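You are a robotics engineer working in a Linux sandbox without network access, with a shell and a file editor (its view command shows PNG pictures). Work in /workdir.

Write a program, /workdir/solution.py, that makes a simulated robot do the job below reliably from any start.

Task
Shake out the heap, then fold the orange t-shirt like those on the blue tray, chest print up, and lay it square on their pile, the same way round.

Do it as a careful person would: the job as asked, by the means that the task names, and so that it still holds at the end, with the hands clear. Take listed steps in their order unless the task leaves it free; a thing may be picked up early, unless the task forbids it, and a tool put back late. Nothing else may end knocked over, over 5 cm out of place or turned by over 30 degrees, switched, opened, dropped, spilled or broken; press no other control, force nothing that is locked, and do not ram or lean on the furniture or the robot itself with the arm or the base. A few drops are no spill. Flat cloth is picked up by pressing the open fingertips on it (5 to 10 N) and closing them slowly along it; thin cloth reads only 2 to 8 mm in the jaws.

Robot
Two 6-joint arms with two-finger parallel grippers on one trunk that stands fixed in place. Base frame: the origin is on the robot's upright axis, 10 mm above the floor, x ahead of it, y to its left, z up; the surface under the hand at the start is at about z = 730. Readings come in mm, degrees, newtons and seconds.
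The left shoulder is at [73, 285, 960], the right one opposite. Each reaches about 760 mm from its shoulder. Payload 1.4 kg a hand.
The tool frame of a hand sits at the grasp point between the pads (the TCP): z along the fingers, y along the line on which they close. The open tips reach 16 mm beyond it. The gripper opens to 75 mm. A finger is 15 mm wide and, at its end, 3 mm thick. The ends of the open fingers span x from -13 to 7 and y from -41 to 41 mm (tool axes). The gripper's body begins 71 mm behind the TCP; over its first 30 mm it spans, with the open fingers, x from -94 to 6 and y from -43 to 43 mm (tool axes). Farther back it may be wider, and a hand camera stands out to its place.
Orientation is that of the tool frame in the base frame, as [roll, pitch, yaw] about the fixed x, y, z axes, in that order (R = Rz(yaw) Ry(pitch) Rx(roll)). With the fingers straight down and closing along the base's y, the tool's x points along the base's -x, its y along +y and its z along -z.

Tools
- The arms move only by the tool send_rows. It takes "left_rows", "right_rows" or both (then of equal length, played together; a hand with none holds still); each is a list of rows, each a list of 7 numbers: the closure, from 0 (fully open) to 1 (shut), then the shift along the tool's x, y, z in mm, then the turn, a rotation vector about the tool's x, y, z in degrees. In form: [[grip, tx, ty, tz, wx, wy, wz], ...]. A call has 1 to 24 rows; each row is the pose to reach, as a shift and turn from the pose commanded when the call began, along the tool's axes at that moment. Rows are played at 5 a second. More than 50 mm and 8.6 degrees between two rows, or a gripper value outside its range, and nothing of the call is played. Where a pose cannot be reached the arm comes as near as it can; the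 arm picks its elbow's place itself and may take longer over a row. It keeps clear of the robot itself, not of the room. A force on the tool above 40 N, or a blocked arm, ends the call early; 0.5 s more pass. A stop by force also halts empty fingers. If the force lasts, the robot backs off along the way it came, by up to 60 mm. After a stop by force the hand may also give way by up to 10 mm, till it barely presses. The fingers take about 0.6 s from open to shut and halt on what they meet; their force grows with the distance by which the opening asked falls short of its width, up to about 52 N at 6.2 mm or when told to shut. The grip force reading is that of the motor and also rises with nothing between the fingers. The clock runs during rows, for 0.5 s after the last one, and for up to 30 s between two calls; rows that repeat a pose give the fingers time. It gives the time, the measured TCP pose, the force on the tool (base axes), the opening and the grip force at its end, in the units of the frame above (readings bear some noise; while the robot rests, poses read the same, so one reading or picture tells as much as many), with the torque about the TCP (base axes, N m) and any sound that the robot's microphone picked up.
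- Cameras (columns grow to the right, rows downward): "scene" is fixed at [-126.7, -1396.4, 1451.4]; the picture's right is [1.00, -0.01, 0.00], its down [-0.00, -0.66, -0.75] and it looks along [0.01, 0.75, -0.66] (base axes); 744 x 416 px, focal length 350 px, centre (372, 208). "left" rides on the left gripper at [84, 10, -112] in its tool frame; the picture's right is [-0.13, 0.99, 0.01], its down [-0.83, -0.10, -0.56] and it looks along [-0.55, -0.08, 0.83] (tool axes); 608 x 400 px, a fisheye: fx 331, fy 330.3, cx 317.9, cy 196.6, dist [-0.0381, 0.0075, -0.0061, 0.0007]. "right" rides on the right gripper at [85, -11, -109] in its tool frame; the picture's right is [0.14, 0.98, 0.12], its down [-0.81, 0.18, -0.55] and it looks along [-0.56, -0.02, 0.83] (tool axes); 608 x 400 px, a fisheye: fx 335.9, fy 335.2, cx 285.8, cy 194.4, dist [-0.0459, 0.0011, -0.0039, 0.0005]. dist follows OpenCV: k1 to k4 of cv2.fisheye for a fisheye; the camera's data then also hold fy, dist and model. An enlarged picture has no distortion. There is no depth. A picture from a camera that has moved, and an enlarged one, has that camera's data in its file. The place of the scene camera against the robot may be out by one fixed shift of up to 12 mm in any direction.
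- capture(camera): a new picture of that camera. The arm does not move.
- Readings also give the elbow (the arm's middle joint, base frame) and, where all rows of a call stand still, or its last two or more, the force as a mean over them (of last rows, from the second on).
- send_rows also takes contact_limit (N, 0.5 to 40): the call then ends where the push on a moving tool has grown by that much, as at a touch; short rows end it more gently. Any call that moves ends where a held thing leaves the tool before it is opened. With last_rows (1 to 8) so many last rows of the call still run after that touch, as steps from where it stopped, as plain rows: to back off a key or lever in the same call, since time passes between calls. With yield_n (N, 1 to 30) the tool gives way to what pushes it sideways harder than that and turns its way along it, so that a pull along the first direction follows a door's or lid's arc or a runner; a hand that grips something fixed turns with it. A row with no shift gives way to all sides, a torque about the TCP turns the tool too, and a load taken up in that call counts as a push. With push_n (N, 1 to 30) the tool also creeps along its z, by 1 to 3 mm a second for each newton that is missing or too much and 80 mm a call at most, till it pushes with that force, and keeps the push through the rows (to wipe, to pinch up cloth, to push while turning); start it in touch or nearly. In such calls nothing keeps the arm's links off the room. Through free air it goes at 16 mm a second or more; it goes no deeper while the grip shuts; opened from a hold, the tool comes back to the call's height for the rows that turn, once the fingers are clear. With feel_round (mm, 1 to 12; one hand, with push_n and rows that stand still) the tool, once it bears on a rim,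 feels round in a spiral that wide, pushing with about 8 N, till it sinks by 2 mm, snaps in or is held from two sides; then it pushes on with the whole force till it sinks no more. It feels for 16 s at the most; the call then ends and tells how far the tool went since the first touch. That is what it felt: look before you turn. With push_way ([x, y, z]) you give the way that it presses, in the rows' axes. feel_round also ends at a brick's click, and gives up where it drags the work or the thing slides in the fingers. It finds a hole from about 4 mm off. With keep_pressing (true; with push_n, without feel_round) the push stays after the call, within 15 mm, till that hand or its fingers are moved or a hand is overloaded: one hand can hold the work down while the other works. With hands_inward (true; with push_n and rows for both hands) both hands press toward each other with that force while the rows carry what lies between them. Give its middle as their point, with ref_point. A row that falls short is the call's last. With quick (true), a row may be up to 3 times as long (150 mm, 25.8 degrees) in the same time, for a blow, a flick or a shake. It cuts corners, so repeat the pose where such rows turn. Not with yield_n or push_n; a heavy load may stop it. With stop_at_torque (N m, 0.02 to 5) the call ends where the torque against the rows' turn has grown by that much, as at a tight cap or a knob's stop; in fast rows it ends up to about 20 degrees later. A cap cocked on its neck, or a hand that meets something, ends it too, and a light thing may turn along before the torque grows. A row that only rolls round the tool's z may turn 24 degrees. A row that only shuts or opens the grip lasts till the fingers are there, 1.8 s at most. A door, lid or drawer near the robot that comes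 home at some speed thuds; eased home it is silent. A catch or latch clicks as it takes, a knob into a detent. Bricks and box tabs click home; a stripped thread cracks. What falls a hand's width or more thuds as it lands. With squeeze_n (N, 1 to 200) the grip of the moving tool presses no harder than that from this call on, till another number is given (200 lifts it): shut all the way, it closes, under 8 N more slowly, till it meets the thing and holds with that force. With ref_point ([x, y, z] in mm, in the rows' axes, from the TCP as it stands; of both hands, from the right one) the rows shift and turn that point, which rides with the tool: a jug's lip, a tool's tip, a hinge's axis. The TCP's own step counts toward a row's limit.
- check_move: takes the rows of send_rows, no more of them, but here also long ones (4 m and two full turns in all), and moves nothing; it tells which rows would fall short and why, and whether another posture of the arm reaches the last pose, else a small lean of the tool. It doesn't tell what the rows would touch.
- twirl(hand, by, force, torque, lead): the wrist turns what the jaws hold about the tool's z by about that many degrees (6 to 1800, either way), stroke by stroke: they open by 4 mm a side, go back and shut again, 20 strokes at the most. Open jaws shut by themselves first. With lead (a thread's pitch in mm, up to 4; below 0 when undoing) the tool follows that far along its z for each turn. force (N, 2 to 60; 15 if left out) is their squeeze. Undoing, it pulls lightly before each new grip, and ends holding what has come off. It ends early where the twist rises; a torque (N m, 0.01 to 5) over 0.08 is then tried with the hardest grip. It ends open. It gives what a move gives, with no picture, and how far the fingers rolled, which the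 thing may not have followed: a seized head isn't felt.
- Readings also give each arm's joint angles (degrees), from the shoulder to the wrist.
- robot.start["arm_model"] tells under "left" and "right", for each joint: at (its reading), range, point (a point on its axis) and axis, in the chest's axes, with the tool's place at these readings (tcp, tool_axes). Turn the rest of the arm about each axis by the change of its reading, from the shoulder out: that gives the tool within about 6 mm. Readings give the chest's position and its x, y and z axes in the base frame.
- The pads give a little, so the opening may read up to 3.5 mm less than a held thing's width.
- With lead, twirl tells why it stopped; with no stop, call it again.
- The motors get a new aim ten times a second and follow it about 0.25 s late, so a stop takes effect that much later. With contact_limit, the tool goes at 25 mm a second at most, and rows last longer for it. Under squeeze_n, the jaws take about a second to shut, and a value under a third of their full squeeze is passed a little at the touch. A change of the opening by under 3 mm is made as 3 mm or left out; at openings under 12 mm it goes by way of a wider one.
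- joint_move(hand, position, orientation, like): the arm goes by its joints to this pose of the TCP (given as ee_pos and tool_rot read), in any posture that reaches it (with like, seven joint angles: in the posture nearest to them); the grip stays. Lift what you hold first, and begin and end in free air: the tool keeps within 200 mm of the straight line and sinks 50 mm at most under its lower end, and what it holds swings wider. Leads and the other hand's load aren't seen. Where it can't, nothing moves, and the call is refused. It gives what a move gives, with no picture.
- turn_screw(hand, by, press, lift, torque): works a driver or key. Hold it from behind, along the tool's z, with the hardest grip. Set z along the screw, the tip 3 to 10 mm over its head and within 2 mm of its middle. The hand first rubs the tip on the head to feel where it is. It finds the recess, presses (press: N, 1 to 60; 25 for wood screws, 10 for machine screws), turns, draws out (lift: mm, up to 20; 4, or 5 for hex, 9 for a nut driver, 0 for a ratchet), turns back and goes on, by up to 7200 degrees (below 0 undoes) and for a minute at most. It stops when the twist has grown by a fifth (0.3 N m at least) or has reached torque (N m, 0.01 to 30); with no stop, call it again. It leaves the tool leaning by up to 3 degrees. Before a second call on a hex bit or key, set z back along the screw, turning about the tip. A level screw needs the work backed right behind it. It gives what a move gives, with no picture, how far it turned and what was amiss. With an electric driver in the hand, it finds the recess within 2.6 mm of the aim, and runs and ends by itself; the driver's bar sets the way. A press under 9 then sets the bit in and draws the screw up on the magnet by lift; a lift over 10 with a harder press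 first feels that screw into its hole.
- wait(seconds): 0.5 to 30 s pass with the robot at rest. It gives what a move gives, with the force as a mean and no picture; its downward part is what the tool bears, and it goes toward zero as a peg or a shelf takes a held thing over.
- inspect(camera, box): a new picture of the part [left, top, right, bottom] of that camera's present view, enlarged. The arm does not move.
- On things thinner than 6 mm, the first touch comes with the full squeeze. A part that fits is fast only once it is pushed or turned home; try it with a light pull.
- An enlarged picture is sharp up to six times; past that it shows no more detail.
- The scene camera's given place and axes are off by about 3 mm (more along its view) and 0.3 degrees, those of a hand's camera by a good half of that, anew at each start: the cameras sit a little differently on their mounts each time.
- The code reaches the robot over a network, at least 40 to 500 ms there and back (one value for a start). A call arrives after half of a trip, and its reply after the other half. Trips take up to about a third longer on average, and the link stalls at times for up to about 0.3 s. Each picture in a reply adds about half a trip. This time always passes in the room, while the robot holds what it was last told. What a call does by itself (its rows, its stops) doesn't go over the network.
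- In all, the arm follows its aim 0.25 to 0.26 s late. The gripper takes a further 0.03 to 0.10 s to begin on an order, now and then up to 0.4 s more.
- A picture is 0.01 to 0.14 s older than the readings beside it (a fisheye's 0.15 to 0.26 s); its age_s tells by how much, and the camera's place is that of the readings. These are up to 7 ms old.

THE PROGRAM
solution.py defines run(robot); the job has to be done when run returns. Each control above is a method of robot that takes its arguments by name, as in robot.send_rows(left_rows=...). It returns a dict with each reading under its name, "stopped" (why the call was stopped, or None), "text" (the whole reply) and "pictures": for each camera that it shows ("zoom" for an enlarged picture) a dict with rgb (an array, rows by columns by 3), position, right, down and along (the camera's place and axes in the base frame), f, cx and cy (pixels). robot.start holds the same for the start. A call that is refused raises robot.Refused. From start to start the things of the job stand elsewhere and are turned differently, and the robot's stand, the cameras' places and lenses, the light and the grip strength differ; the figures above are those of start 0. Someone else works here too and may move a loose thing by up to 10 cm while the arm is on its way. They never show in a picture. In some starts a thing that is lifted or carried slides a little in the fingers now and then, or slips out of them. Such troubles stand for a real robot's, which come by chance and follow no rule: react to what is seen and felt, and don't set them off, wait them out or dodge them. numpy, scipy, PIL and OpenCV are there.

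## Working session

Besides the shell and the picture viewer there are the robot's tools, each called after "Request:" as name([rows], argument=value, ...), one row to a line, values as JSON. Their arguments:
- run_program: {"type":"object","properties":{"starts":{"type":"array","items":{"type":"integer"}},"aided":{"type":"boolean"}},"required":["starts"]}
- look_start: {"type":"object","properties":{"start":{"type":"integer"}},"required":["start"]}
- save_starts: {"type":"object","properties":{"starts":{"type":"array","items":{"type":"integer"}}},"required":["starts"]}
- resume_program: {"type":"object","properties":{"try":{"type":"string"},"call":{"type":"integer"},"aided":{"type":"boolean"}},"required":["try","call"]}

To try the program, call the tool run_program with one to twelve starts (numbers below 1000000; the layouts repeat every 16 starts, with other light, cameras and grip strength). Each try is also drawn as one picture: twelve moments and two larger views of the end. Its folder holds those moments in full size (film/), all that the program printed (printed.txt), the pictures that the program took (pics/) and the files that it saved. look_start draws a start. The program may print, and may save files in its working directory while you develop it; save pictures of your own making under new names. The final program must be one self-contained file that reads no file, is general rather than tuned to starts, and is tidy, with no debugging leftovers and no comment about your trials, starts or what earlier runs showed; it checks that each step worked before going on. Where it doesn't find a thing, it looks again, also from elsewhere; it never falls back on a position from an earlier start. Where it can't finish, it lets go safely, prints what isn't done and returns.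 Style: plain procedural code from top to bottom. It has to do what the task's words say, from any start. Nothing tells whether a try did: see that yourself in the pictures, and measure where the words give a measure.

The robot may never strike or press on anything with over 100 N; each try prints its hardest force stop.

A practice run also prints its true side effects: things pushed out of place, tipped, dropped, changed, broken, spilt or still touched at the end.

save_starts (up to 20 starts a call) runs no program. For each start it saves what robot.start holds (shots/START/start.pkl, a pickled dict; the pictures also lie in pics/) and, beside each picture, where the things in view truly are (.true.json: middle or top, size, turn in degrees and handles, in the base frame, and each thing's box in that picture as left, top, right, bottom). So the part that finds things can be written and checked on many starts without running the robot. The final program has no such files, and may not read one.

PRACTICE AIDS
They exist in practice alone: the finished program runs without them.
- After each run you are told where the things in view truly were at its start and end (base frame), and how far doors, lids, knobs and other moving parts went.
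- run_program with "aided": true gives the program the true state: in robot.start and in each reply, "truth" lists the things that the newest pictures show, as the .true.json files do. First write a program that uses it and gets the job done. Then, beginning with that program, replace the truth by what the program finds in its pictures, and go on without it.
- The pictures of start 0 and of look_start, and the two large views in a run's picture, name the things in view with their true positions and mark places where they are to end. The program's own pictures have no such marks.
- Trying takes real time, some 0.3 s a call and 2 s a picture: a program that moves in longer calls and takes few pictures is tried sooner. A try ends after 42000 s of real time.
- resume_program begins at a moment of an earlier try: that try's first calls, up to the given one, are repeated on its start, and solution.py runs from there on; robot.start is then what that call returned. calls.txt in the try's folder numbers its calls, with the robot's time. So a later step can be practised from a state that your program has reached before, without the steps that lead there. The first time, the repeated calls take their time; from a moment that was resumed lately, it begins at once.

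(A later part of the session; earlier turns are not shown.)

```bash
cd /workdir && cat src/d_find.py
```

```text
# ---------------------------------------------------------------- recognising the shirt

# Half of the flat shirt's outline in mm, across from its middle and down from the collar's tips.
HALF_OUTLINE = np.array([[0, 19], [73, 0], [95, 19], [207, 60], [362, 165], [287, 292], [242, 277], [243, 420], [243, 680], [0, 680]], float)
HEM = HALF_OUTLINE[8]
COLLAR_OUTLINE = np.vstack([HALF_OUTLINE[2:0:-1] * [-1, 1], HALF_OUTLINE[:4]])
HEM_CORNER = HEM - [[0, 160], [0, 0], [160, 0]]
PRINT_MIDDLE, PRINT_SIZE = np.array([0.0, 193.0]), np.array([180.0, 62.0])
PILE_HEIGHT = 44.0
# Where the flat shirt is pinched; the places for folding the far side are measured from the fold.
SHOULDER_GRIP, SLEEVE_GRIP, HEM_GRIP = np.array([[200.0, 80.0], [335.0, 172.0], [224.0, 660.0]])
FAR_GRIPS = np.array([[8.0, 60.0], [22.0, 658.0]])
# How much each edge counts in placing the outline, for it where it shows, and against it where it lies beside the cloth.
EDGE_WEIGHTS = np.array([1, 2, 1, 0.3, 0.3, 0.5, 1, 1, 0.2])
EVIDENCE = np.array([0.8, 0.3, 1, 0.5, 0.5, 0.3, 1.2, 2, 1.2])
COUNTER_EVIDENCE = np.array([0.2, 0.1, 0.3, 0.1, 0.1, 0.1, 0.6, 0.8, 0.2])


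def outline_samples(corners):
    """Points every 10 mm along an outline, their outward normals, and the edges that they lie on."""
    steps = np.diff(corners, axis=0)
    counts = np.maximum(length(steps) // 10, 1).astype(int)
    edges = np.repeat(np.arange(len(steps)), counts)
    shares = np.concatenate([(np.arange(count) + 0.5) / count for count in counts])
    return corners[edges] + shares[:, None] * steps[edges], unit(steps[edges, ::-1] * [1, -1]), edges


SAMPLES, NORMALS, EDGES = outline_samples(HALF_OUTLINE)


def lookup(image, xy):
    pixels = np.clip(np.round(to_map(xy)).astype(int), 0, np.array(MAP_SHAPE[::-1]) - 1)
    return image[pixels[..., 1], pixels[..., 0]]


def distance_field(mask):
    """For each place its distance outside the mask in mm, and the direction away from the mask."""
    outside, inside = (cv2.distanceTransform(m.astype(np.uint8), cv2.DIST_L2, 0) for m in (~mask, mask))
    distance = cv2.GaussianBlur(outside - inside + mask - 0.5, (0, 0), 1.5) * MAP_MM
    return np.dstack([distance, unit(-np.dstack(np.gradient(distance)))])


def placed(pose, points):
    """Where points of the flat shirt lie. A pose is the collar's place, the heading to the hem, and the side (1 or -1)."""
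    pose, points = np.asarray(pose)[..., None, :], np.atleast_2d(points)
    return pose[..., :2] + points[..., 1:] * direction(pose[..., 2]) + points[..., :1] * direction(pose[..., 2] + 90 * pose[..., 3])


def unplaced(pose, xy):
    pose = np.asarray(pose)[..., None, :]
    return np.stack([((xy - pose[..., :2]) * direction(pose[..., 2] + angle * pose[..., 3])).sum(-1) for angle in (90, 0)], -1)


def tray_corners(rig, poses=None):
    return placed(rig["tray"] if poses is None else poses, np.array([[-1, -1], [1, -1], [1, 1], [-1, 1]]) * rig["room"][10:12] / 2)


def matches(field, poses, points, normals, tolerance):
    """How well each point of an outline lies on the silhouette (0 to 1), where it is, and the field there."""
    xy = placed(poses, points)
    there = lookup(field, xy)
    agreement = ((placed(poses, points + normals) - xy) * there[..., 1:]).sum(-1)
    return np.exp(-0.5 * (there[..., 0] / tolerance) ** 2) * np.clip((agreement - 0.55) / 0.3, 0, 1), xy, there


def refine(field, poses, points, normals, weights, tolerances, inertia=0.3):
    """Shifts and turns the poses till the outline lies on the silhouette."""
    poses = np.array(poses, float)
    for tolerance in tolerances:
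        match, xy, there = matches(field, poses, points, normals, tolerance)
        pivot = np.average(xy, -2, weights)
        arms = (xy - pivot[..., None, :]) / 150
        J = np.stack([there[..., 1], there[..., 2], arms[..., 0] * there[..., 2] - arms[..., 1] * there[..., 1]], -2)
        weighted = J * (match * weights)[..., None, :]
        step = -np.linalg.solve(weighted @ np.swapaxes(J, -1, -2) + inertia * np.eye(3), weighted @ there[..., :1])[..., 0]
        angle, lever = np.degrees(step[..., 2] / 150), poses[..., :2] - pivot
        poses[..., :2] = pivot + step[..., :2] + length(lever)[..., None] * direction(heading(lever) + angle)
        poses[..., 2] += angle
    return poses


def outside_print(points):
    return length(np.maximum(np.abs(points - PRINT_MIDDLE) - PRINT_SIZE / 2, 0))


def find_side(rig, sight):
    """Fits one side of the flat shirt to the silhouette, trying each of its corners as that of the hem.
    Returns the best pose and how much speaks for it."""
    rim, field, top = sight["rim"], sight["field"].copy(), grow(map_polygon(rig["table"]), -6)
    field[~top, 1:] = 0
    cover = lookup(ndimage.gaussian_filter(sight["shirt"] * 1.0, 12), rim)
    corners = rim[(cover == ndimage.minimum_filter1d(cover, 9, mode="wrap")) & (cover < max(0.42, cover.min() + 0.01))]
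    poses = [[*corner - placed([0, 0, way, side], HEM)[0], way, side]
             for corner in corners for side in (1, -1) for way in range(45 - 90 * side, 316 - 90 * side, 6)]
    poses = refine(field, poses, SAMPLES, NORMALS, EDGE_WEIGHTS[EDGES], (25, 20, 15, 12, 10, 8, 8))
    match, xy, there = matches(field, poses, SAMPLES, NORMALS, 14)
    members = np.eye(len(EDGE_WEIGHTS))[EDGES] / np.bincount(EDGES)
    shown = np.where(lookup(top, xy), match, 0.6 * (there[..., 0] < 70)) @ members @ EVIDENCE
    astray = np.clip(np.abs(there[..., 0]) / 80 - 0.25, 0, 1) @ members @ COUNTER_EVIDENCE
    best = np.argmax(shown - astray + 0.1 * poses[:, 3])
    return poses[best], shown[best]


def find_part(sight, pose, corners):
    """The pose near this one that suits a part of the outline best, and how well that part shows (0 to 1)."""
    points, normals, _ = outline_samples(corners)
    poses = [np.r_[place, pose[2:]] for place in placed(pose, np.mgrid[-48:49:12, -20:21:20].reshape(2, -1).T)]
    poses = refine(sight["field"], poses, points, normals, np.ones(len(points)), (20, 14, 10, 8, 6, 6))
    shown = matches(sight["field"], poses, points, normals, 7)[0].mean(-1)
    return poses[np.argmax(shown)], shown.max()


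def side_lines(mask, pose, stations):
    """How far across the cloth begins and ends between these stations along the shirt."""
    across, down = unplaced(pose, MAP_POINTS[mask]).T
    return np.array(ndimage.extrema(across, np.digitize(down, stations), range(1, len(stations)))[:2])


def recognise(rig, sight):
    """The spread shirt's pose, the pose by its near hem corner alone, how much speaks for them, and whether it lies flat:
    along the table with its collar to the right, and with its near side and sleeve spread out."""
    pose, evidence = find_side(rig, sight)
    (collar, collar_shown), (hem, hem_shown) = (find_part(sight, pose, part) for part in (COLLAR_OUTLINE, HEM_CORNER))
    flat = pose[3] > 0 and min(collar_shown, hem_shown) > 0.65
    if flat:
        diagonal = placed(hem, HEM)[0] - collar[:2]
        pose = np.r_[collar[:2], heading(diagonal) - heading(HEM[::-1]), 1]
        sleeve, _, *side = side_lines(sight["shirt"], pose, [100, 250, *range(320, 560, 20)])[1] - HEM[0]
        room = table_coordinates(rig, placed(pose, [HEM[0], 170]))[0, 0]
        flat = (abs(wrap(pose[2] - 90)) < 25 and abs(wrap(collar[2] - pose[2])) < 9 and abs(length(diagonal) - length(HEM)) < 55
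                and sleeve > min(55, room - 15) and -55 < min(side) and max(side) < 30)
    return pose, hem, evidence, flat


def locate_tray(rig, views):
    """Brings the tray's pose up to date, by the place where its outline has blue inside and none outside."""
    rgb = from_above(rig, views, rig["room"][12])[0]
    blueness = np.log(cv2.blur(rgb, (2, 2)) + 6.0) @ [-0.6, -0.4, 1.0]
    region = grow(map_polygon(tray_corners(rig)), 120) & map_polygon(rig["table"]) & rgb.any(-1) & (orangeness(rgb) < 0.1)
    blue = np.interp(blueness, np.percentile(blueness[region], [60, 95]), [-1, 1]) * (orangeness(rgb) < 0.1) * rgb.any(-1)
    points, normals, _ = outline_samples(unplaced(rig["tray"], tray_corners(rig))[[0, 1, 2, 3, 0]])
    for step, count in ((10.0, 12), (3.0, 5), (1.0, 4)):
        field, steps = ndimage.gaussian_filter(blue, max(step / 4, 1)), np.arange(-count, count + 1) * step
        poses = rig["tray"] + np.stack(np.meshgrid(steps, steps, steps / 3.5, 0), -1).reshape(-1, 4)
        inner, outer = (lookup(field, placed(poses, points + out * (1 + 0.8 * step) * normals)) for out in (-1, 1))
        rig["tray"] = poses[np.argmax((inner - outer).sum(-1))]


def find_print(rgb, mask):
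    """The points of the dark blue print on orange cloth."""
    tint, red = (cv2.GaussianBlur(layer, (0, 0), 0.7) for layer in (orangeness(rgb), rgb[..., 0] * 1.0))
    return MAP_POINTS[grow(mask & rgb.any(-1), -10) & (tint < 0.62 * np.median(tint[mask])) & (red < np.median(red[mask]))]


def find_shirt(rig, views):
    """The silhouette of the shirt on the table, the part of it that can be pinched, its rim and its print; or None.
    It is "adrift" where the views disagree, as they do when it hangs on a hand."""
    rgb, cloth = from_above(rig, views, 7.0)
    table, tray = map_polygon(rig["table"]), map_polygon(tray_corners(rig))
    shirt = largest_blob(grow(grow(cloth & ~grow(tray, -4) & grow(table, 15), -4), 4))
    free = grow(shirt, -8 * min(rig["misses"], 3)) & grow(table, -5) & ~grow(tray, 5)
    if (free & ~grow(tray, 45)).sum() < 200:
        return None
    rim = from_map(max(cv2.findContours(shirt.astype(np.uint8), cv2.RETR_EXTERNAL, cv2.CHAIN_APPROX_NONE)[0], key=len)[::5, 0])
    adrift = (orangeness(rgb) > 0.2)[table & ~grow(tray, 40)].sum() > 1.4 * shirt.sum()
    return {"shirt": shirt, "free": free, "field": distance_field(shirt), "rim": rim, "print": find_print(rgb, shirt), "adrift": adrift}


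def measure(mask, way):
    """The pose of a folded shirt whose collar points against the heading way, its size, and its two sides every 10 mm."""
    points = MAP_POINTS[mask]
    pose = np.r_[points.mean(0), way, 1]
    for _ in range(4):
        top, bottom = np.percentile(unplaced(pose, points)[:, 1], [0.05, 99.5])
        stations = np.arange(top + 65, max(bottom - 25, top + 120), 10)
        sides = side_lines(mask, pose, stations)
        slope, middle = np.polyfit(stations[1:] - 5 - top, sides.mean(0), 1)
        pose = np.r_[placed(pose, [middle, top])[0], pose[2] + np.degrees(slope), 1]
    width = np.median(sides[1] - sides[0])
    return {"pose": pose, "length": bottom - top, "width": width, "sides": sides, "fill": len(points) * MAP_MM ** 2 / (bottom - top - 20) / max(width, 1)}


def find_pile(rig, views):
    """The pile's size, pose and print, and the tray's pose; the collar is at the end that is less square."""
    rgb, cloth = from_above(rig, views, PILE_HEIGHT - 2)
    mask = largest_blob(grow(grow(cloth & from_above(rig, views, 20.0)[1] & map_polygon(tray_corners(rig)), -4), 4))
    if mask.sum() < 5000:
        raise Trouble("the pile on the tray is not in sight")
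    way = rig["tray"][2]
    down = MAP_POINTS[mask] @ direction(way)
    pile = measure(mask, way if (down < down.min() + 25).sum() < (down > down.max() - 25).sum() else way + 180)
    return {**pile, "print": unplaced(pile["pose"], find_print(rgb, mask)), "tray": rig["tray"]}


def pile_pose(rig):
    """The pose of the pile, which goes along with the tray."""
    pose, tray = rig["pile"]["pose"], rig["pile"]["tray"]
    return np.r_[placed(rig["tray"], unplaced(tray, pose[:2]))[0], pose[2] + rig["tray"][2] - tray[2], 1]


def pile_height(rig, views):
    """The height over the table at which the views of the print on top of the pile agree best."""
    heights = np.arange(15, 110, 2.0)
    patch = placed(pile_pose(rig), PRINT_MIDDLE + np.mgrid[-100:101:2, -60:61:2].reshape(2, -1).T)
    points = at_height([patch] * len(heights), rig["table_z"] + heights[:, None])
    details = []
    for view in views:
        tint = orangeness(view["cam"]["rgb"])
        cloth = cv2.erode(view["free"] * (cv2.blur(tint, (15, 15)) > 0.12), np.ones((13, 13)))
        details.append(sample((tint - cv2.GaussianBlur(tint, (0, 0), 3)) * cloth, project(true_camera(view, rig["errors"][view["hand"]]), points)))
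    return heights[np.argmax(sum((a * b).sum(1) for a, b in itertools.combinations(details, 2)))]


def find_stack(rig, views, height):
    """What lies on the tray, in the view from straight above it: how far out its four edges are, its print and its height."""
    rgb, cloth = from_above(rig, views[4:5], height)
    stack = largest_blob(grow(grow(cloth & grow(map_polygon(tray_corners(rig)), 100), -2), 2))
    if stack.sum() < 5000:
        raise Trouble("the pile on the tray is not in sight")
    points, letters = (unplaced(pile_pose(rig), xy) for xy in (MAP_POINTS[stack], find_print(rgb, stack)))
    return {"edges": np.array([-points.min(0), points.max(0)]), "print": letters, "height": pile_height(rig, views)}


def judge_top_shirt(stack, bare, smoothed):
    """How far the top shirt's collar lies beside the pile's, going by its print, and a measure in mm of how far it is from lying square."""
    if len(stack["print"]) <= 0.6 * len(bare["print"]):
        return 0.0, np.inf
    overhangs = stack["edges"] - bare["edges"]
    shift = stack["print"].mean(0) - bare["print"].mean(0)
    slant = np.polyfit(*stack["print"].T, 1)[0] - np.polyfit(*bare["print"].T, 1)[0]
    offset = 300 * slant + 0.35 * shift[0] - 11 * smoothed
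    note("SQUARE", overhangs.T.ravel(), shift, np.degrees(slant).round(1), len(stack["print"]), len(bare["print"]))
    return offset, max(1.2 * overhangs.max(), *overhangs.sum(0), 0.8 * abs(offset), *np.abs(shift * [0.6, 1]))


def spot_on_shirt(sight, pose, point):
    """Where a point of the flat shirt lies, going by the outline round it."""
    weights = np.exp(-(length(SAMPLES - point) / 130) ** 2)
    return placed(refine(sight["field"], pose, SAMPLES, NORMALS, weights, (20, 14, 10, 8), inertia=1.0), point)[0]


def shows_print(sight, pose):
    return (outside_print(unplaced(pose, sight["print"])) < 25).sum() > max(120, 0.6 * len(sight["print"]))


def tip_spot(sight, score):
    """A spot just inside the cloth's point of highest score, and the heading in which that tip points."""
    points = MAP_POINTS[sight["free"]]
    tip = points[np.argmax(score[sight["free"]])]
    out = unit(tip - points[length(points - tip) < 80].mean(0))
    return np.r_[tip - 27 * out, heading(out)]


def out_of_reach(rig, hand, xy):
    return np.maximum(reach(rig, hand, xy) - 676, 0)


def spot_near(rig, sight, hand, xy):
    """The nearest spot that lies well on the cloth and on the table, and that this hand reaches."""
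    spots = MAP_POINTS[sight["free"]]
    outside = np.maximum(lookup(sight["field"], spots)[:, 0] + 15, lookup(distance_field(map_polygon(rig["table"])), spots)[:, 0] + 18)
    return spots[np.argmin(length(spots - xy[:2]) + 12 * out_of_reach(rig, hand, spots) + 5 * np.maximum(outside, 0))]


def end_spot(rig, sight, hand, way):
    """A spot at the cloth's end toward this heading, and the heading in which that end points."""
    spot = tip_spot(sight, MAP_POINTS @ direction(way))
    return np.r_[spot_near(rig, sight, hand, spot), spot[2]]


def sharpest_tip(rig, sight):
    """A spot at the narrowest tip that the right hand reaches."""
    score = -ndimage.gaussian_filter(sight["shirt"] * 1.0, 20) - out_of_reach(rig, "right", MAP_POINTS) / 20
    return spot_near(rig, sight, "right", tip_spot(sight, score))
```

```bash
cd /workdir && cat src/a_arm.py src/c_hand.py
```

```text
import itertools

import numpy as np
import cv2
from scipy import linalg, ndimage, optimize
from scipy.spatial.transform import Rotation

HANDS = ("left", "right")
MIRROR = np.array([-1, 1, 1, 1, -1, -1])

# Arm geometry in mm and degrees, joint stiffness in N m per radian.
FOOT = {"left": np.array([60.0, 300.0, 960.0]), "right": np.array([60.0, -300.0, 960.0])}
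FEET = np.array([FOOT[hand] for hand in HANDS])
SHOULDER, UPPER, FORE, FORE_BEND, WRIST, FINGER, TCP_OFFSET = 20.0, 264.0, 252.2, 13.77, 74.1, 166.2, 44.3
Q_MIN = np.array([-140.0, -88.0, 25.0, -88.0, -88.0, -118.0])
Q_MAX = np.array([140.0, 118.0, 165.0, 88.0, 88.0, 118.0])
STIFFNESS = np.array([80.0, 80.0, 80.0, 10.0, 10.0, 10.0])
LINK_MASS = np.array([0.0, 1.3, 0.9, 0.45, 0.35, 0.6])
TIP = np.array([3.0, 0.0, 16.0])
HAND_CORNERS = np.array([[102, 0, -95], [102, 0, -128], [-94, 60, -71], [-94, -60, -71], [6, 60, -71], [6, -60, -71]], float)
# Balls that cover the hand (place in the tool's frame, radius) and the arm (link, place across and along it, radius).
HAND_BALLS = np.array([[-3, 0, -5, 28], [-15, 0, -55, 38], [-75, 0, -80, 34], [-44, 0, -125, 34], [-44, 0, -170, 38], [86, 0, -118, 18],
                       [35, 0, -122, 14]])
ARM_BALLS = np.array([[1, -14, 39, 59], [1, -9, 142, 48], [1, -7, 225, 58], [2, -53, 21, 87], [2, -49, 85, 44], [2, -24, 141, 39],
                      [2, -8, 211, 45], [2, 4, 253, 51], [3, -65, 67, 40]])
BALL_RADII = np.r_[HAND_BALLS[:, 3], ARM_BALLS[:, 3]]
# Front, half width and top of the trunk; front, half width and underside of the head.
TRUNK, HEAD = (182.0, 490.0, 858.0), (50.0, 110.0, 1380.0)
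FINGERS_DOWN = np.diag([-1.0, 1.0, -1.0])
SQUEEZE = 43.0


class Trouble(Exception):
    """A step could not be carried out as planned."""


# ---------------------------------------------------------------- geometry

def unit(v):
    v = np.asarray(v, float)
    return v / np.maximum(np.linalg.norm(v, axis=-1, keepdims=True), 1e-9)


def length(v):
    return np.linalg.norm(v, axis=-1)


def heading(v):
    return np.degrees(np.arctan2(v[..., 1], v[..., 0]))


def direction(degrees):
    return np.stack([np.cos(np.radians(degrees)), np.sin(np.radians(degrees))], -1)


def wrap(degrees, period=360.0):
    return (degrees + period / 2) % period - period / 2


def turn(axis, degrees):
    """Rotation matrices about the axis x (0), y (1) or z (2)."""
    a = np.radians(np.asarray(degrees, float))
    i, j = (axis + 1) % 3, (axis + 2) % 3
    R = np.zeros(a.shape + (3, 3))
    R[..., axis, axis] = 1
    R[..., i, i] = R[..., j, j] = np.cos(a)
    R[..., j, i] = np.sin(a)
    R[..., i, j] = -np.sin(a)
    return R


def attitude(yaw, tilt, side):
    """Tool axes for pinching a ridge that runs toward yaw; the fingers lean along it by tilt and to its left by side."""
    return turn(2, yaw) @ turn(0, side) @ turn(1, -tilt) @ FINGERS_DOWN


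def forward(hand, q):
    """TCP position, tool axes, and a point on and the direction of each joint axis."""
    A = turn(2, q[..., 0])
    upper, fore, B = (A @ turn(1, q[..., 1:last].sum(-1) - bend) for last, bend in ((2, 0), (3, FORE_BEND), (4, 0)))
    R = B @ turn(0, -q[..., 4]) @ turn(2, q[..., 5])
    none = np.zeros(A.shape[:-1])
    links = np.stack([none, SHOULDER * A[..., 0], UPPER * upper[..., 2], FORE * fore[..., 2], WRIST * B[..., 2], none], -2)
    points = FOOT[hand] + np.cumsum(links, -2)
    axes = np.stack([A[..., 2], A[..., 1], A[..., 1], A[..., 1], -B[..., 0], R[..., 2]], -2)
    return points[..., 5, :] + R @ [TCP_OFFSET, 0, FINGER], R, points, axes


def inverse(hand, p, R):
    """Joint angles for TCP poses; beyond the arm's length the elbow's angle falls below its range."""
    w = p - R @ [TCP_OFFSET, 0, FINGER] - FOOT[hand]
    q1 = heading(w)
    local = turn(2, -q1) @ R
    q5 = np.degrees(np.arcsin(np.clip(local[..., 1, 2], -1, 1)))
    lean = wrap(np.degrees(np.arctan2(local[..., 0, 2], local[..., 2, 2])) - 110) + 110
    r = length(w[..., :2]) - SHOULDER - WRIST * np.sin(np.radians(lean))
    h = w[..., 2] - WRIST * np.cos(np.radians(lean))
    span = np.hypot(r, h)
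    bend = np.arccos(np.clip((span ** 2 - UPPER ** 2 - FORE ** 2) / (2 * UPPER * FORE), -1, 1))
    q2 = np.degrees(np.arctan2(r, h) - np.arctan2(FORE * np.sin(bend), UPPER + FORE * np.cos(bend)))
    q3 = np.degrees(bend) + FORE_BEND
    q6 = heading((turn(0, q5) @ turn(1, -lean) @ local)[..., :, 0])
    return np.stack([q1, q2, q3 - np.maximum(span - UPPER - FORE, 0), lean - q2 - q3, q5, q6], -1)


def gravity_torque(R, points, axes):
    middles = np.array([points[0], points[1:3].mean(0), points[2:4].mean(0), points[4] + 40 * axes[4],
                        points[4] + 30 * R[:, 2], points[4] + R @ [5, 0, 85]])
    weights = np.outer(LINK_MASS, [0, 0, -9.81e-3])
    moments = np.cross(middles[None] - points[:, None], weights[None]) * np.triu(np.ones((6, 6)))[..., None]
    return (moments.sum(1) * axes).sum(1)


def joint_error(errors, torque):
    """True minus read joint angles: offsets, sag under gravity, and play in the wrist."""
    return errors[:6] + errors[6:12] * torque + np.eye(6)[4] * errors[12] * np.tanh(torque[4] / 0.05)


def foot_turn(errors):
    return turn(0, errors[16]) @ turn(1, errors[17])


def true_pose(rig, hand, q):
    """Where the fingertips and the tool's axes truly are when the motors read q."""
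    errors = rig["errors"][hand]
    p, R = forward(hand, q + joint_error(errors, gravity_torque(*forward(hand, q)[1:])))[:2]
    T = foot_turn(errors)
    return FOOT[hand] + errors[13:16] + T @ (p + R @ TIP - FOOT[hand]), T @ R


def true_joints(rig, hand, tip, R):
    errors = rig["errors"][hand]
    T = foot_turn(errors)
    return inverse(hand, (tip - R @ TIP - FOOT[hand] - errors[13:16]) @ T + FOOT[hand], T.T @ R)


def motor_joints(rig, hand, tip, R, force=(0.0, 0.0, 0.0)):
    """The angles to command so that the fingertips are at tip and exert this force."""
    q = true_joints(rig, hand, np.asarray(tip, float), R)
    q[2] = max(q[2], FORE_BEND)
    p, R, points, axes = forward(hand, q)
    torque = np.cross(axes, p + R @ TIP - points) @ force / 1000
    q = q - joint_error(rig["errors"][hand], gravity_torque(R, points, axes)) + np.degrees(torque / STIFFNESS)
    q[1:4] += max(Q_MIN[2] + 0.5 - q[2], 0) * np.array([-0.5, 1, -0.5])
    return np.clip(q, Q_MIN + 0.5, Q_MAX - 0.5)


def reach(rig, hand, points):
    """The level distance from the arm's foot."""
    return length(points[..., :2] - FOOT[hand][:2] - rig["errors"][hand][13:15])


def arm_balls(hand, q):
    p, R, points, axes = forward(hand, q)
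    along = unit(np.diff(points, axis=-2))[..., ARM_BALLS[:, 0], :]
    arm = points[..., ARM_BALLS[:, 0], :] + ARM_BALLS[:, 1:2] * np.cross(axes[..., 1:2, :], along) + ARM_BALLS[:, 2:3] * along
    return np.concatenate([p[..., None, :] + HAND_BALLS[:, :3] @ np.swapaxes(R, -1, -2), arm], -2)


def gaps_between_arms(left_balls, right_balls):
    return (length(left_balls[..., None, :] - right_balls[..., None, :, :]) - BALL_RADII).min(-1) - BALL_RADII


def arm_gap(left_q, right_q):
    return gaps_between_arms(arm_balls("left", left_q), arm_balls("right", right_q)).min()


def margins(rig, hands, tips, angles):
    """Along a path, the distances to the joints' limits (degrees), and to the end of the reach, the table and the robot itself (mm)."""
    found, balls = [], []
    for i, hand in enumerate(hands):
        tip, R = tips[..., i, :], attitude(*np.moveaxis(angles[..., i, :], -1, 0))
        q = true_joints(rig, hand, tip, R)
        q[..., 5] = np.unwrap(q[..., 5], period=360)
        balls.append(arm_balls(hand, q))
        bend = q[..., 2:3] - FORE_BEND
        slack = UPPER + FORE - np.sqrt(UPPER ** 2 + FORE ** 2 + 2 * UPPER * FORE * np.cos(np.radians(bend)))
        q = q - rig["errors"][hand][:6]
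        x, y, z = np.moveaxis(tip[..., None] + R @ (HAND_CORNERS - TIP).T, -2, 0)
        found += [np.where(bend > 0, slack, bend) - 2, np.delete(q - Q_MIN, 2, -1), Q_MAX - q, z - rig["table_z"] - 5,
                  np.max([x - TRUNK[0], np.abs(y) - TRUNK[1], z - TRUNK[2]], 0)]
        x, y, z = np.moveaxis(balls[-1], -1, 0)
        found += [(np.max([x - HEAD[0], np.abs(y) - HEAD[1], HEAD[2] - z], 0) - BALL_RADII) / 2,
                  (np.max([x - TRUNK[0], np.abs(y) - TRUNK[1], z - TRUNK[2]], 0) - BALL_RADII)[..., 3:] / 2]
    if len(hands) == 2:
        found.append(gaps_between_arms(*balls) / 5)
    return np.concatenate(found, -1)


# ---------------------------------------------------------------- moving

def read_pose(reply, hand):
    R = Rotation.from_euler("xyz", reply[hand + "_tool_rot"], degrees=True).as_matrix()
    return np.array(reply[hand + "_ee_pos"], float), R


def read_joints(rig, hand):
    return inverse(hand, *read_pose(rig["reply"], hand))


def fingertips(rig, hand):
    return true_pose(rig, hand, read_joints(rig, hand))[0]


def hold_still(rig):
    """Commands both hands to where they are, so that later rows start from a known pose."""
    for hand in HANDS:
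        reply = rig["reply"]
        rig["aim"][hand] = np.r_[read_joints(rig, hand), rig["aim"][hand][6]]
        try:
            rig["reply"] = rig["robot"].joint_move(hand=hand, position=list(reply[hand + "_ee_pos"]),
                                                   orientation=list(reply[hand + "_tool_rot"]), like=list(reply[hand + "_joint angles"]))
        except rig["robot"].Refused:
            pass


def step_size(hand, a, b):
    """The step between two sets of joint angles, as a share of the longest ordinary row."""
    (pa, Ra), (pb, Rb) = forward(hand, a)[:2], forward(hand, b)[:2]
    return max(length(pa - pb) / 49, np.degrees(Rotation.from_matrix(Ra.T @ Rb).magnitude()) / 8.4, np.abs(a - b).max() / 15)


def play(rig, plans):
    """Plays rows of six joint angles and a closure, for one hand or both."""
    count = max(len(plan) for plan in plans.values())
    plans = {hand: np.array([rig["aim"][hand], *plan, *[plan[-1]] * (count - len(plan))]) for hand, plan in plans.items()}
    sizes = [max(step_size(hand, plan[i], plan[i + 1]) for hand, plan in plans.items()) for i in range(count)]
    times = []
    for i in range(count):
        parts = 2 if len(plans) == 2 and sizes[i] > 0.4 and arm_gap(plans["left"][i + 1], plans["right"][i]) < 8 else 1
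        while any(step_size(hand, a, b) > 2.95 for hand, plan in plans.items() for a, b in itertools.pairwise(np.linspace(*plan[i:i + 2], parts + 1))):
            parts += 1
        times += list(np.linspace(i, i + 1, parts + 1)[1:])
    for first in range(0, len(times), 24):
        rows = {}
        for hand, plan in plans.items():
            p0, R0 = forward(hand, rig["aim"][hand])[:2]
            rows[hand + "_rows"] = []
            for row in np.stack([np.interp(times[first:first + 24], range(count + 1), column) for column in plan.T], 1):
                p, R = forward(hand, row)[:2]
                spin = Rotation.from_matrix(R0.T @ R).as_rotvec(degrees=True)
                rows[hand + "_rows"].append(np.r_[np.clip(row[6], 0, 1), (p - p0) @ R0, spin].tolist())
                rig["aim"][hand] = row
        reply = rig["reply"] = rig["robot"].send_rows(quick=bool(max(sizes) > 1), squeeze_n=SQUEEZE, **rows)
        if reply["stopped"] or "short by" in reply["text"]:
            for hand in plans:
                width = reply[hand + "_grip_width"]
                rig["aim"][hand][6] = 1 if width < 20 else 1 - width / 75
            hold_still(rig)
            raise Trouble(f"a move ended early ({reply['stopped'] or 'it fell short'})")


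def joint_path(hand, start, goal, pace=1.6):
    steps = np.linspace(start[:6], goal[:6], 9)
    count = int(8 * max(step_size(hand, a, b) for a, b in zip(steps, steps[1:])) / pace) + 1
    count = max(count, int(np.abs(goal[:6] - start[:6]).max() / 20) + 1)
    return [np.r_[q, goal[6]] for q in np.linspace(start[:6], goal[:6], count + 1)[1:]]


def go(rig, goals, rest=0):
    """Moves the joints straight to their goals (six angles and a closure for each hand)."""
    plans = {hand: joint_path(hand, rig["aim"][hand], np.asarray(goal, float)) for hand, goal in goals.items()}
    play(rig, {hand: plan + plan[-1:] * rest for hand, plan in plans.items()})


def plan_attitudes(rig, hands, path, wish, firmness, stiffness):
    """Yaw, tilt and side along a path that keep all margins, change smoothly and stay near the wish; and their cost."""
    count = 3 * len(hands)
    steps = np.kron(np.diff(np.eye(len(path)), axis=0), np.eye(count))
    twists = np.kron(np.eye(len(path))[5:-4] - np.eye(len(path))[4], np.diag([stiffness, stiffness, 0] * len(hands)))
    smooth, pull = 0.03 * steps.T @ steps, np.diag(firmness.ravel() ** 2) + twists.T @ twists
    nudges = np.eye(count + 1, count, -1).reshape(count + 1, 1, -1, 3) * 0.3
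    angles, outward = wish.copy(), path - [FOOT[hand] for hand in hands]
    leans = np.arange(0.0, 140, 5)
    wrists = np.stack([-outward[..., 2], length(outward[..., :2])], -1)[..., None, :] - (WRIST + FINGER) * direction(leans)
    needed = leans[np.argmin(np.maximum(length(wrists), 510), -1)][..., None]
    angles[:6, :, 0] += wrap(heading(outward[4]) - wish[4, :, 0]) * np.minimum(needed[4, :, 0] / 40, 1) * (firmness[4, :, 2] > 1)
    angles[..., 1:] = np.where(needed > 0, needed * direction(heading(outward) - angles[..., 0]), wish[..., 1:])
    for stride in np.geomspace(25, 1, 22):
        lacks = 2 * np.logaddexp(0, (6 - margins(rig, hands, path, angles + nudges)) / 2)
        J = np.moveaxis(lacks[1:] - lacks[0], 0, 1) / 0.3
        slope = pull @ (angles - wish).ravel() + smooth @ angles.ravel() + (J @ lacks[0][..., None]).ravel()
        curvature = pull + 0.003 * np.eye(len(pull)) + smooth + linalg.block_diag(*(J @ np.swapaxes(J, 1, 2)))
        step = np.linalg.solve(curvature, -slope).reshape(angles.shape)
        angles += step / np.maximum(length(step) / stride, 1)[..., None]
    off = (angles - wish).ravel()
    return angles, off @ pull @ off + angles.ravel() @ smooth @ angles.ravel() + (lacks[0] ** 2).sum()


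# ---------------------------------------------------------------- looking at the table

OVERVIEW = np.array([[15, 25, 42, 86, -30, -95], [0, 25, 42, 86, 42, 95], [-15, 25, 42, 86, 10, 95], [-15, -5, 70, 86, 0, 95]], float)
PARKED = np.array([-15.0, -15, 70, 86, 0, 60])
OVER_THE_TRAY = np.array([20.0, 15, 42, 84, -18, -112])


def from_above(rig, views, height):
    """The views joined at this height over the table, and where they all show orange cloth."""
    points = at_height(MAP_POINTS, rig["table_z"] + height)
    rgb, best = np.zeros(MAP_SHAPE + (3,), np.uint8), np.zeros(MAP_SHAPE)
    bare = np.zeros(MAP_SHAPE, bool)
    for view in views:
        cam = true_camera(view, rig["errors"][view["hand"]])
        pixels = project(cam, points)
        free = sample(view["free"], pixels, cv2.INTER_NEAREST) > 0
        picture = sample(cam["rgb"], pixels)
        worth = free * (cam["position"][2] - points[..., 2]) / length(points - cam["position"])
        rgb[worth > best] = picture[worth > best]
        best = np.maximum(best, worth)
        bare |= free & ~grow((orangeness(cv2.blur(picture, (2, 2))) > 0.2) | ~free, 8)
    return rgb, ndimage.binary_fill_holes(orangeness(rgb) > 0.2) & ndimage.binary_fill_holes(~bare & (best > 0))


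def look(rig):
    """Raises both hands, takes their pictures of the table (from other places after a miss), and finds the tray in them."""
    right = OVERVIEW + rig["misses"] % 3 * np.array([-4, -5, 6, 0, 0, 0])
    left, views = right * MIRROR, []
    left[2] = OVER_THE_TRAY + [heading(rig["tray"][:2] - FOOT["left"][:2]), 0, 0, 0, 0, 0]
    for postures in zip(left, right):
        travel(rig, {hand: np.r_[q, 1] for hand, q in zip(HANDS, postures)}, rest=1)
        views += [take_view(rig, hand) for hand in HANDS]
    if any(holds(rig, hand) for hand in HANDS):
        raise Trouble("cloth is caught in a hand")
    locate_tray(rig, views)
    return views


# ---------------------------------------------------------------- handling cloth

def route(*legs):
    """Rows along a start and further corner points, each of these with its longest step in mm."""
    rows = [np.asarray(legs[0], float)]
    for goal, step in legs[1:]:
        rows += list(np.linspace(rows[-1], goal, int(length(goal - rows[-1]).max() / step) + 2)[1:])
    return np.array(rows)


def up(heights):
    return np.asarray(heights, float)[..., None, None] * [0, 0, 1.0]


def on_table(rig, depth, along, height=0.0):
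    """Points so far from the table's near edge, along it to the left, and above the cloth on it."""
    points = np.stack(np.broadcast_arrays(rig["room"][0] + np.asarray(depth), along, rig["table_z"] + 3 + np.asarray(height)), -1)
    return points @ turn(2, rig["table_yaw"]).T


def table_coordinates(rig, points):
    return points[..., :2] @ turn(2, rig["table_yaw"])[:2, :2] - [rig["room"][0], 0]


def way_up(rig, hands, spots):
    """Four rows that lead up from spots near the table, the last ones toward the middle of the arm's reach."""
    if spots[:, 2].min() > rig["table_z"] + 170:
        return np.array([spots] * 4)
    outward = spots[:, :2] - [FOOT[hand][:2] for hand in hands]
    inward = at_height(unit(outward) * np.clip((450 - length(outward)) / 200, -1, 1)[:, None], 0)
    return spots + up([20, 55, 110, 170]) + np.array([0, 0, 10, 30])[:, None, None] * inward


def plan_carry(rig, hands, path, ridges, leans=0.0, held=None, grip_firmness=0.3, sweeps=(0.0, 0.0), stiffness=0.0, either_way=True):
    """Attitudes along a path [row, hand, xyz] from the pinch to the release, with the ways there and away.
    The ridges of cloth should run toward the given headings, and the fingers lean by leans (degrees toward x and y).
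    The hands come down beside their spots by sweeps."""
    ends = np.pad(np.arange(len(path)), 4, mode="edge")
    ridges, leans = np.broadcast_to(ridges, path.shape[:2])[ends], np.broadcast_to(leans, path.shape[:2] + (2,))[ends]
    path = np.vstack([way_up(rig, hands, path[0] + at_height(sweeps, 0))[::-1], path, way_up(rig, hands, path[-1])])
    weights = np.ones(path.shape) * [0.06, 0.04, 0.03 + 0.3 * stiffness]
    weights[3:5] = [grip_firmness, 0.08, 3.0] if held is None else 1.0
    outward = heading(path[4] - [FOOT[hand] for hand in hands]) if held is None else held[:, 0]
    offsets = wrap(ridges[0] - outward, 180 if either_way else 360)
    choices = [[a] if held is not None or abs(a) < 50 or not either_way else [a, a - 180 * np.sign(a)] for a in offsets]
    plans = []
    for choice in itertools.product(*choices):
        yaws = ridges - ridges[0] + outward + choice
        wish = np.stack([yaws, (leans * direction(yaws)).sum(-1), (leans * direction(yaws + 90)).sum(-1)], -1)
        if held is not None:
            wish[:5] = held
        plans.append(plan_attitudes(rig, hands, path, wish, weights, stiffness))
    angles = min(plans, key=lambda plan: plan[1])[0]
    room = margins(rig, hands, path, angles).min(-1)
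    if room.min() < -28 or (held is None and room[4] < -8):
        raise Trouble("the hands cannot go the way that is needed")
    return {"hands": hands, "path": path, "angles": angles}


def follow(rig, plan, rows, closures=1.0, shifts=0.0, forces=0.0):
    """Plays these rows of a plan."""
    path, axes = plan["path"][rows] + shifts, attitude(*np.moveaxis(plan["angles"][rows], -1, 0))
    closures, forces = np.broadcast_to(closures, len(path)), np.broadcast_to(forces, path.shape)
    play(rig, {hand: [np.r_[motor_joints(rig, hand, path[k, i], axes[k, i], forces[k, i]), closures[k]] for k in range(len(path))]
               for i, hand in enumerate(plan["hands"])})


def travel(rig, goals, rest=0):
    """Takes both arms to their goals through free air, by way of the parked postures where they would meet."""
    parked = {"left": np.r_[PARKED * MIRROR, 1], "right": np.r_[PARKED, 1]}
    goals = {**parked, **goals}
    ways = [[goals], [{**goals, "left": parked["left"]}, goals], [{**goals, "right": parked["right"]}, goals],
            [{**rig["aim"], "left": parked["left"]}, parked, goals], [{**rig["aim"], "right": parked["right"]}, parked, goals]]
    gaps = [min(arm_gap(*(np.linspace(a[hand], b[hand], 22)[1:-1] for hand in HANDS)) for a, b in zip([rig["aim"]] + way, way)) for way in ways]
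    for stop in ways[np.argmax(np.minimum(gaps, 20))]:
        go(rig, stop, rest)


def approach(rig, plan, closure):
    travel(rig, {hand: np.r_[motor_joints(rig, hand, plan["path"][0, i], attitude(*plan["angles"][0, i])), closure]
                 for i, hand in enumerate(plan["hands"])})


def holds(rig, hand):
    return rig["aim"][hand][6] == 1 and rig["reply"][hand + "_grip_width"] > 0.8 and rig["reply"][hand + "_grasp_force"] > 5


def pinch(rig, plan, opening=50.0, force=7.0, rows=4):
    """Presses the open fingertips on the cloth and closes them along it.
    Where a hand comes down beside its spot, one finger pins the cloth and the other sweeps all its layers up against it."""
    closure = 1 - opening / 75
    approach(rig, plan, closure)
    pushes = force * np.r_[np.zeros(5), 0.3, 0.65, 1, np.linspace(1.2, 0.85, rows), 0.85]
    closures = np.r_[np.full(7, closure), np.linspace(closure, 0.8, rows + 1), 1]
    shares = np.r_[np.ones(4), np.linspace(1, 0, rows + 1), 0][:, None, None]
    closing = {key: np.vstack([plan[key][1:4], plan[key][4] + shares * (plan[key][3] - plan[key][4]) * used])
               for key, used in (("path", [1, 1, 0]), ("angles", 1))}
    closing["path"][3] += up(7)
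    follow(rig, {**plan, **closing}, slice(None), closures, forces=up(-pushes))
    if not all(holds(rig, hand) for hand in plan["hands"]):
        raise Trouble("the fingers caught nothing")


def set_down(rig, plan, first=5, opening=36.0, strokes=0):
    """Follows the rest of a plan, lets go so many strokes before its end and lifts the hands clear."""
    last = len(plan["path"]) - 5 - strokes
    rows = [*range(first, last + 1), last]
    follow(rig, plan, rows + [last, *range(last, len(plan["path"]))], [1] * len(rows) + [1 - opening / 75] * (6 + strokes))


def unload(rig, hand):
    """Lowers a hand onto the free part of the table and opens it wide."""
    along = -40 if hand == "left" else -300
    path = route(on_table(rig, 150, [along], 640), (on_table(rig, 280, [0.3 * along - 110], 110), 70))
    plan = plan_carry(rig, [hand], path, heading(path - FOOT[hand]), grip_firmness=0.06)
    approach(rig, plan, 1)
    set_down(rig, plan, 4, 75)


def let_go_safely(rig):
    """Opens the hands; cloth that is in the air is first lowered onto the free part of the table."""
    for tries_left in (2, 1, 0):
        try:
            heights = {hand: fingertips(rig, hand)[2] - rig["table_z"] for hand in HANDS}
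            bearer = [hand for hand in HANDS if holds(rig, hand) and heights[hand] > 40 and tries_left][-1:]
            go(rig, {hand: np.r_[rig["aim"][hand][:6], 1 if hand in bearer else 0.55] for hand in HANDS}, rest=1)
            apart = 20 * (arm_gap(rig["aim"]["left"], rig["aim"]["right"]) < 80)
            go(rig, {hand: rig["aim"][hand] + [side * apart, -20 * (heights[hand] < 250), 0, 0, 0, 0, 0] for hand, side in zip(HANDS, (1, -1))})
            if bearer:
                unload(rig, *bearer)
            hold_still(rig)
            return
        except Trouble as trouble:
            print("While letting go:", trouble)
```

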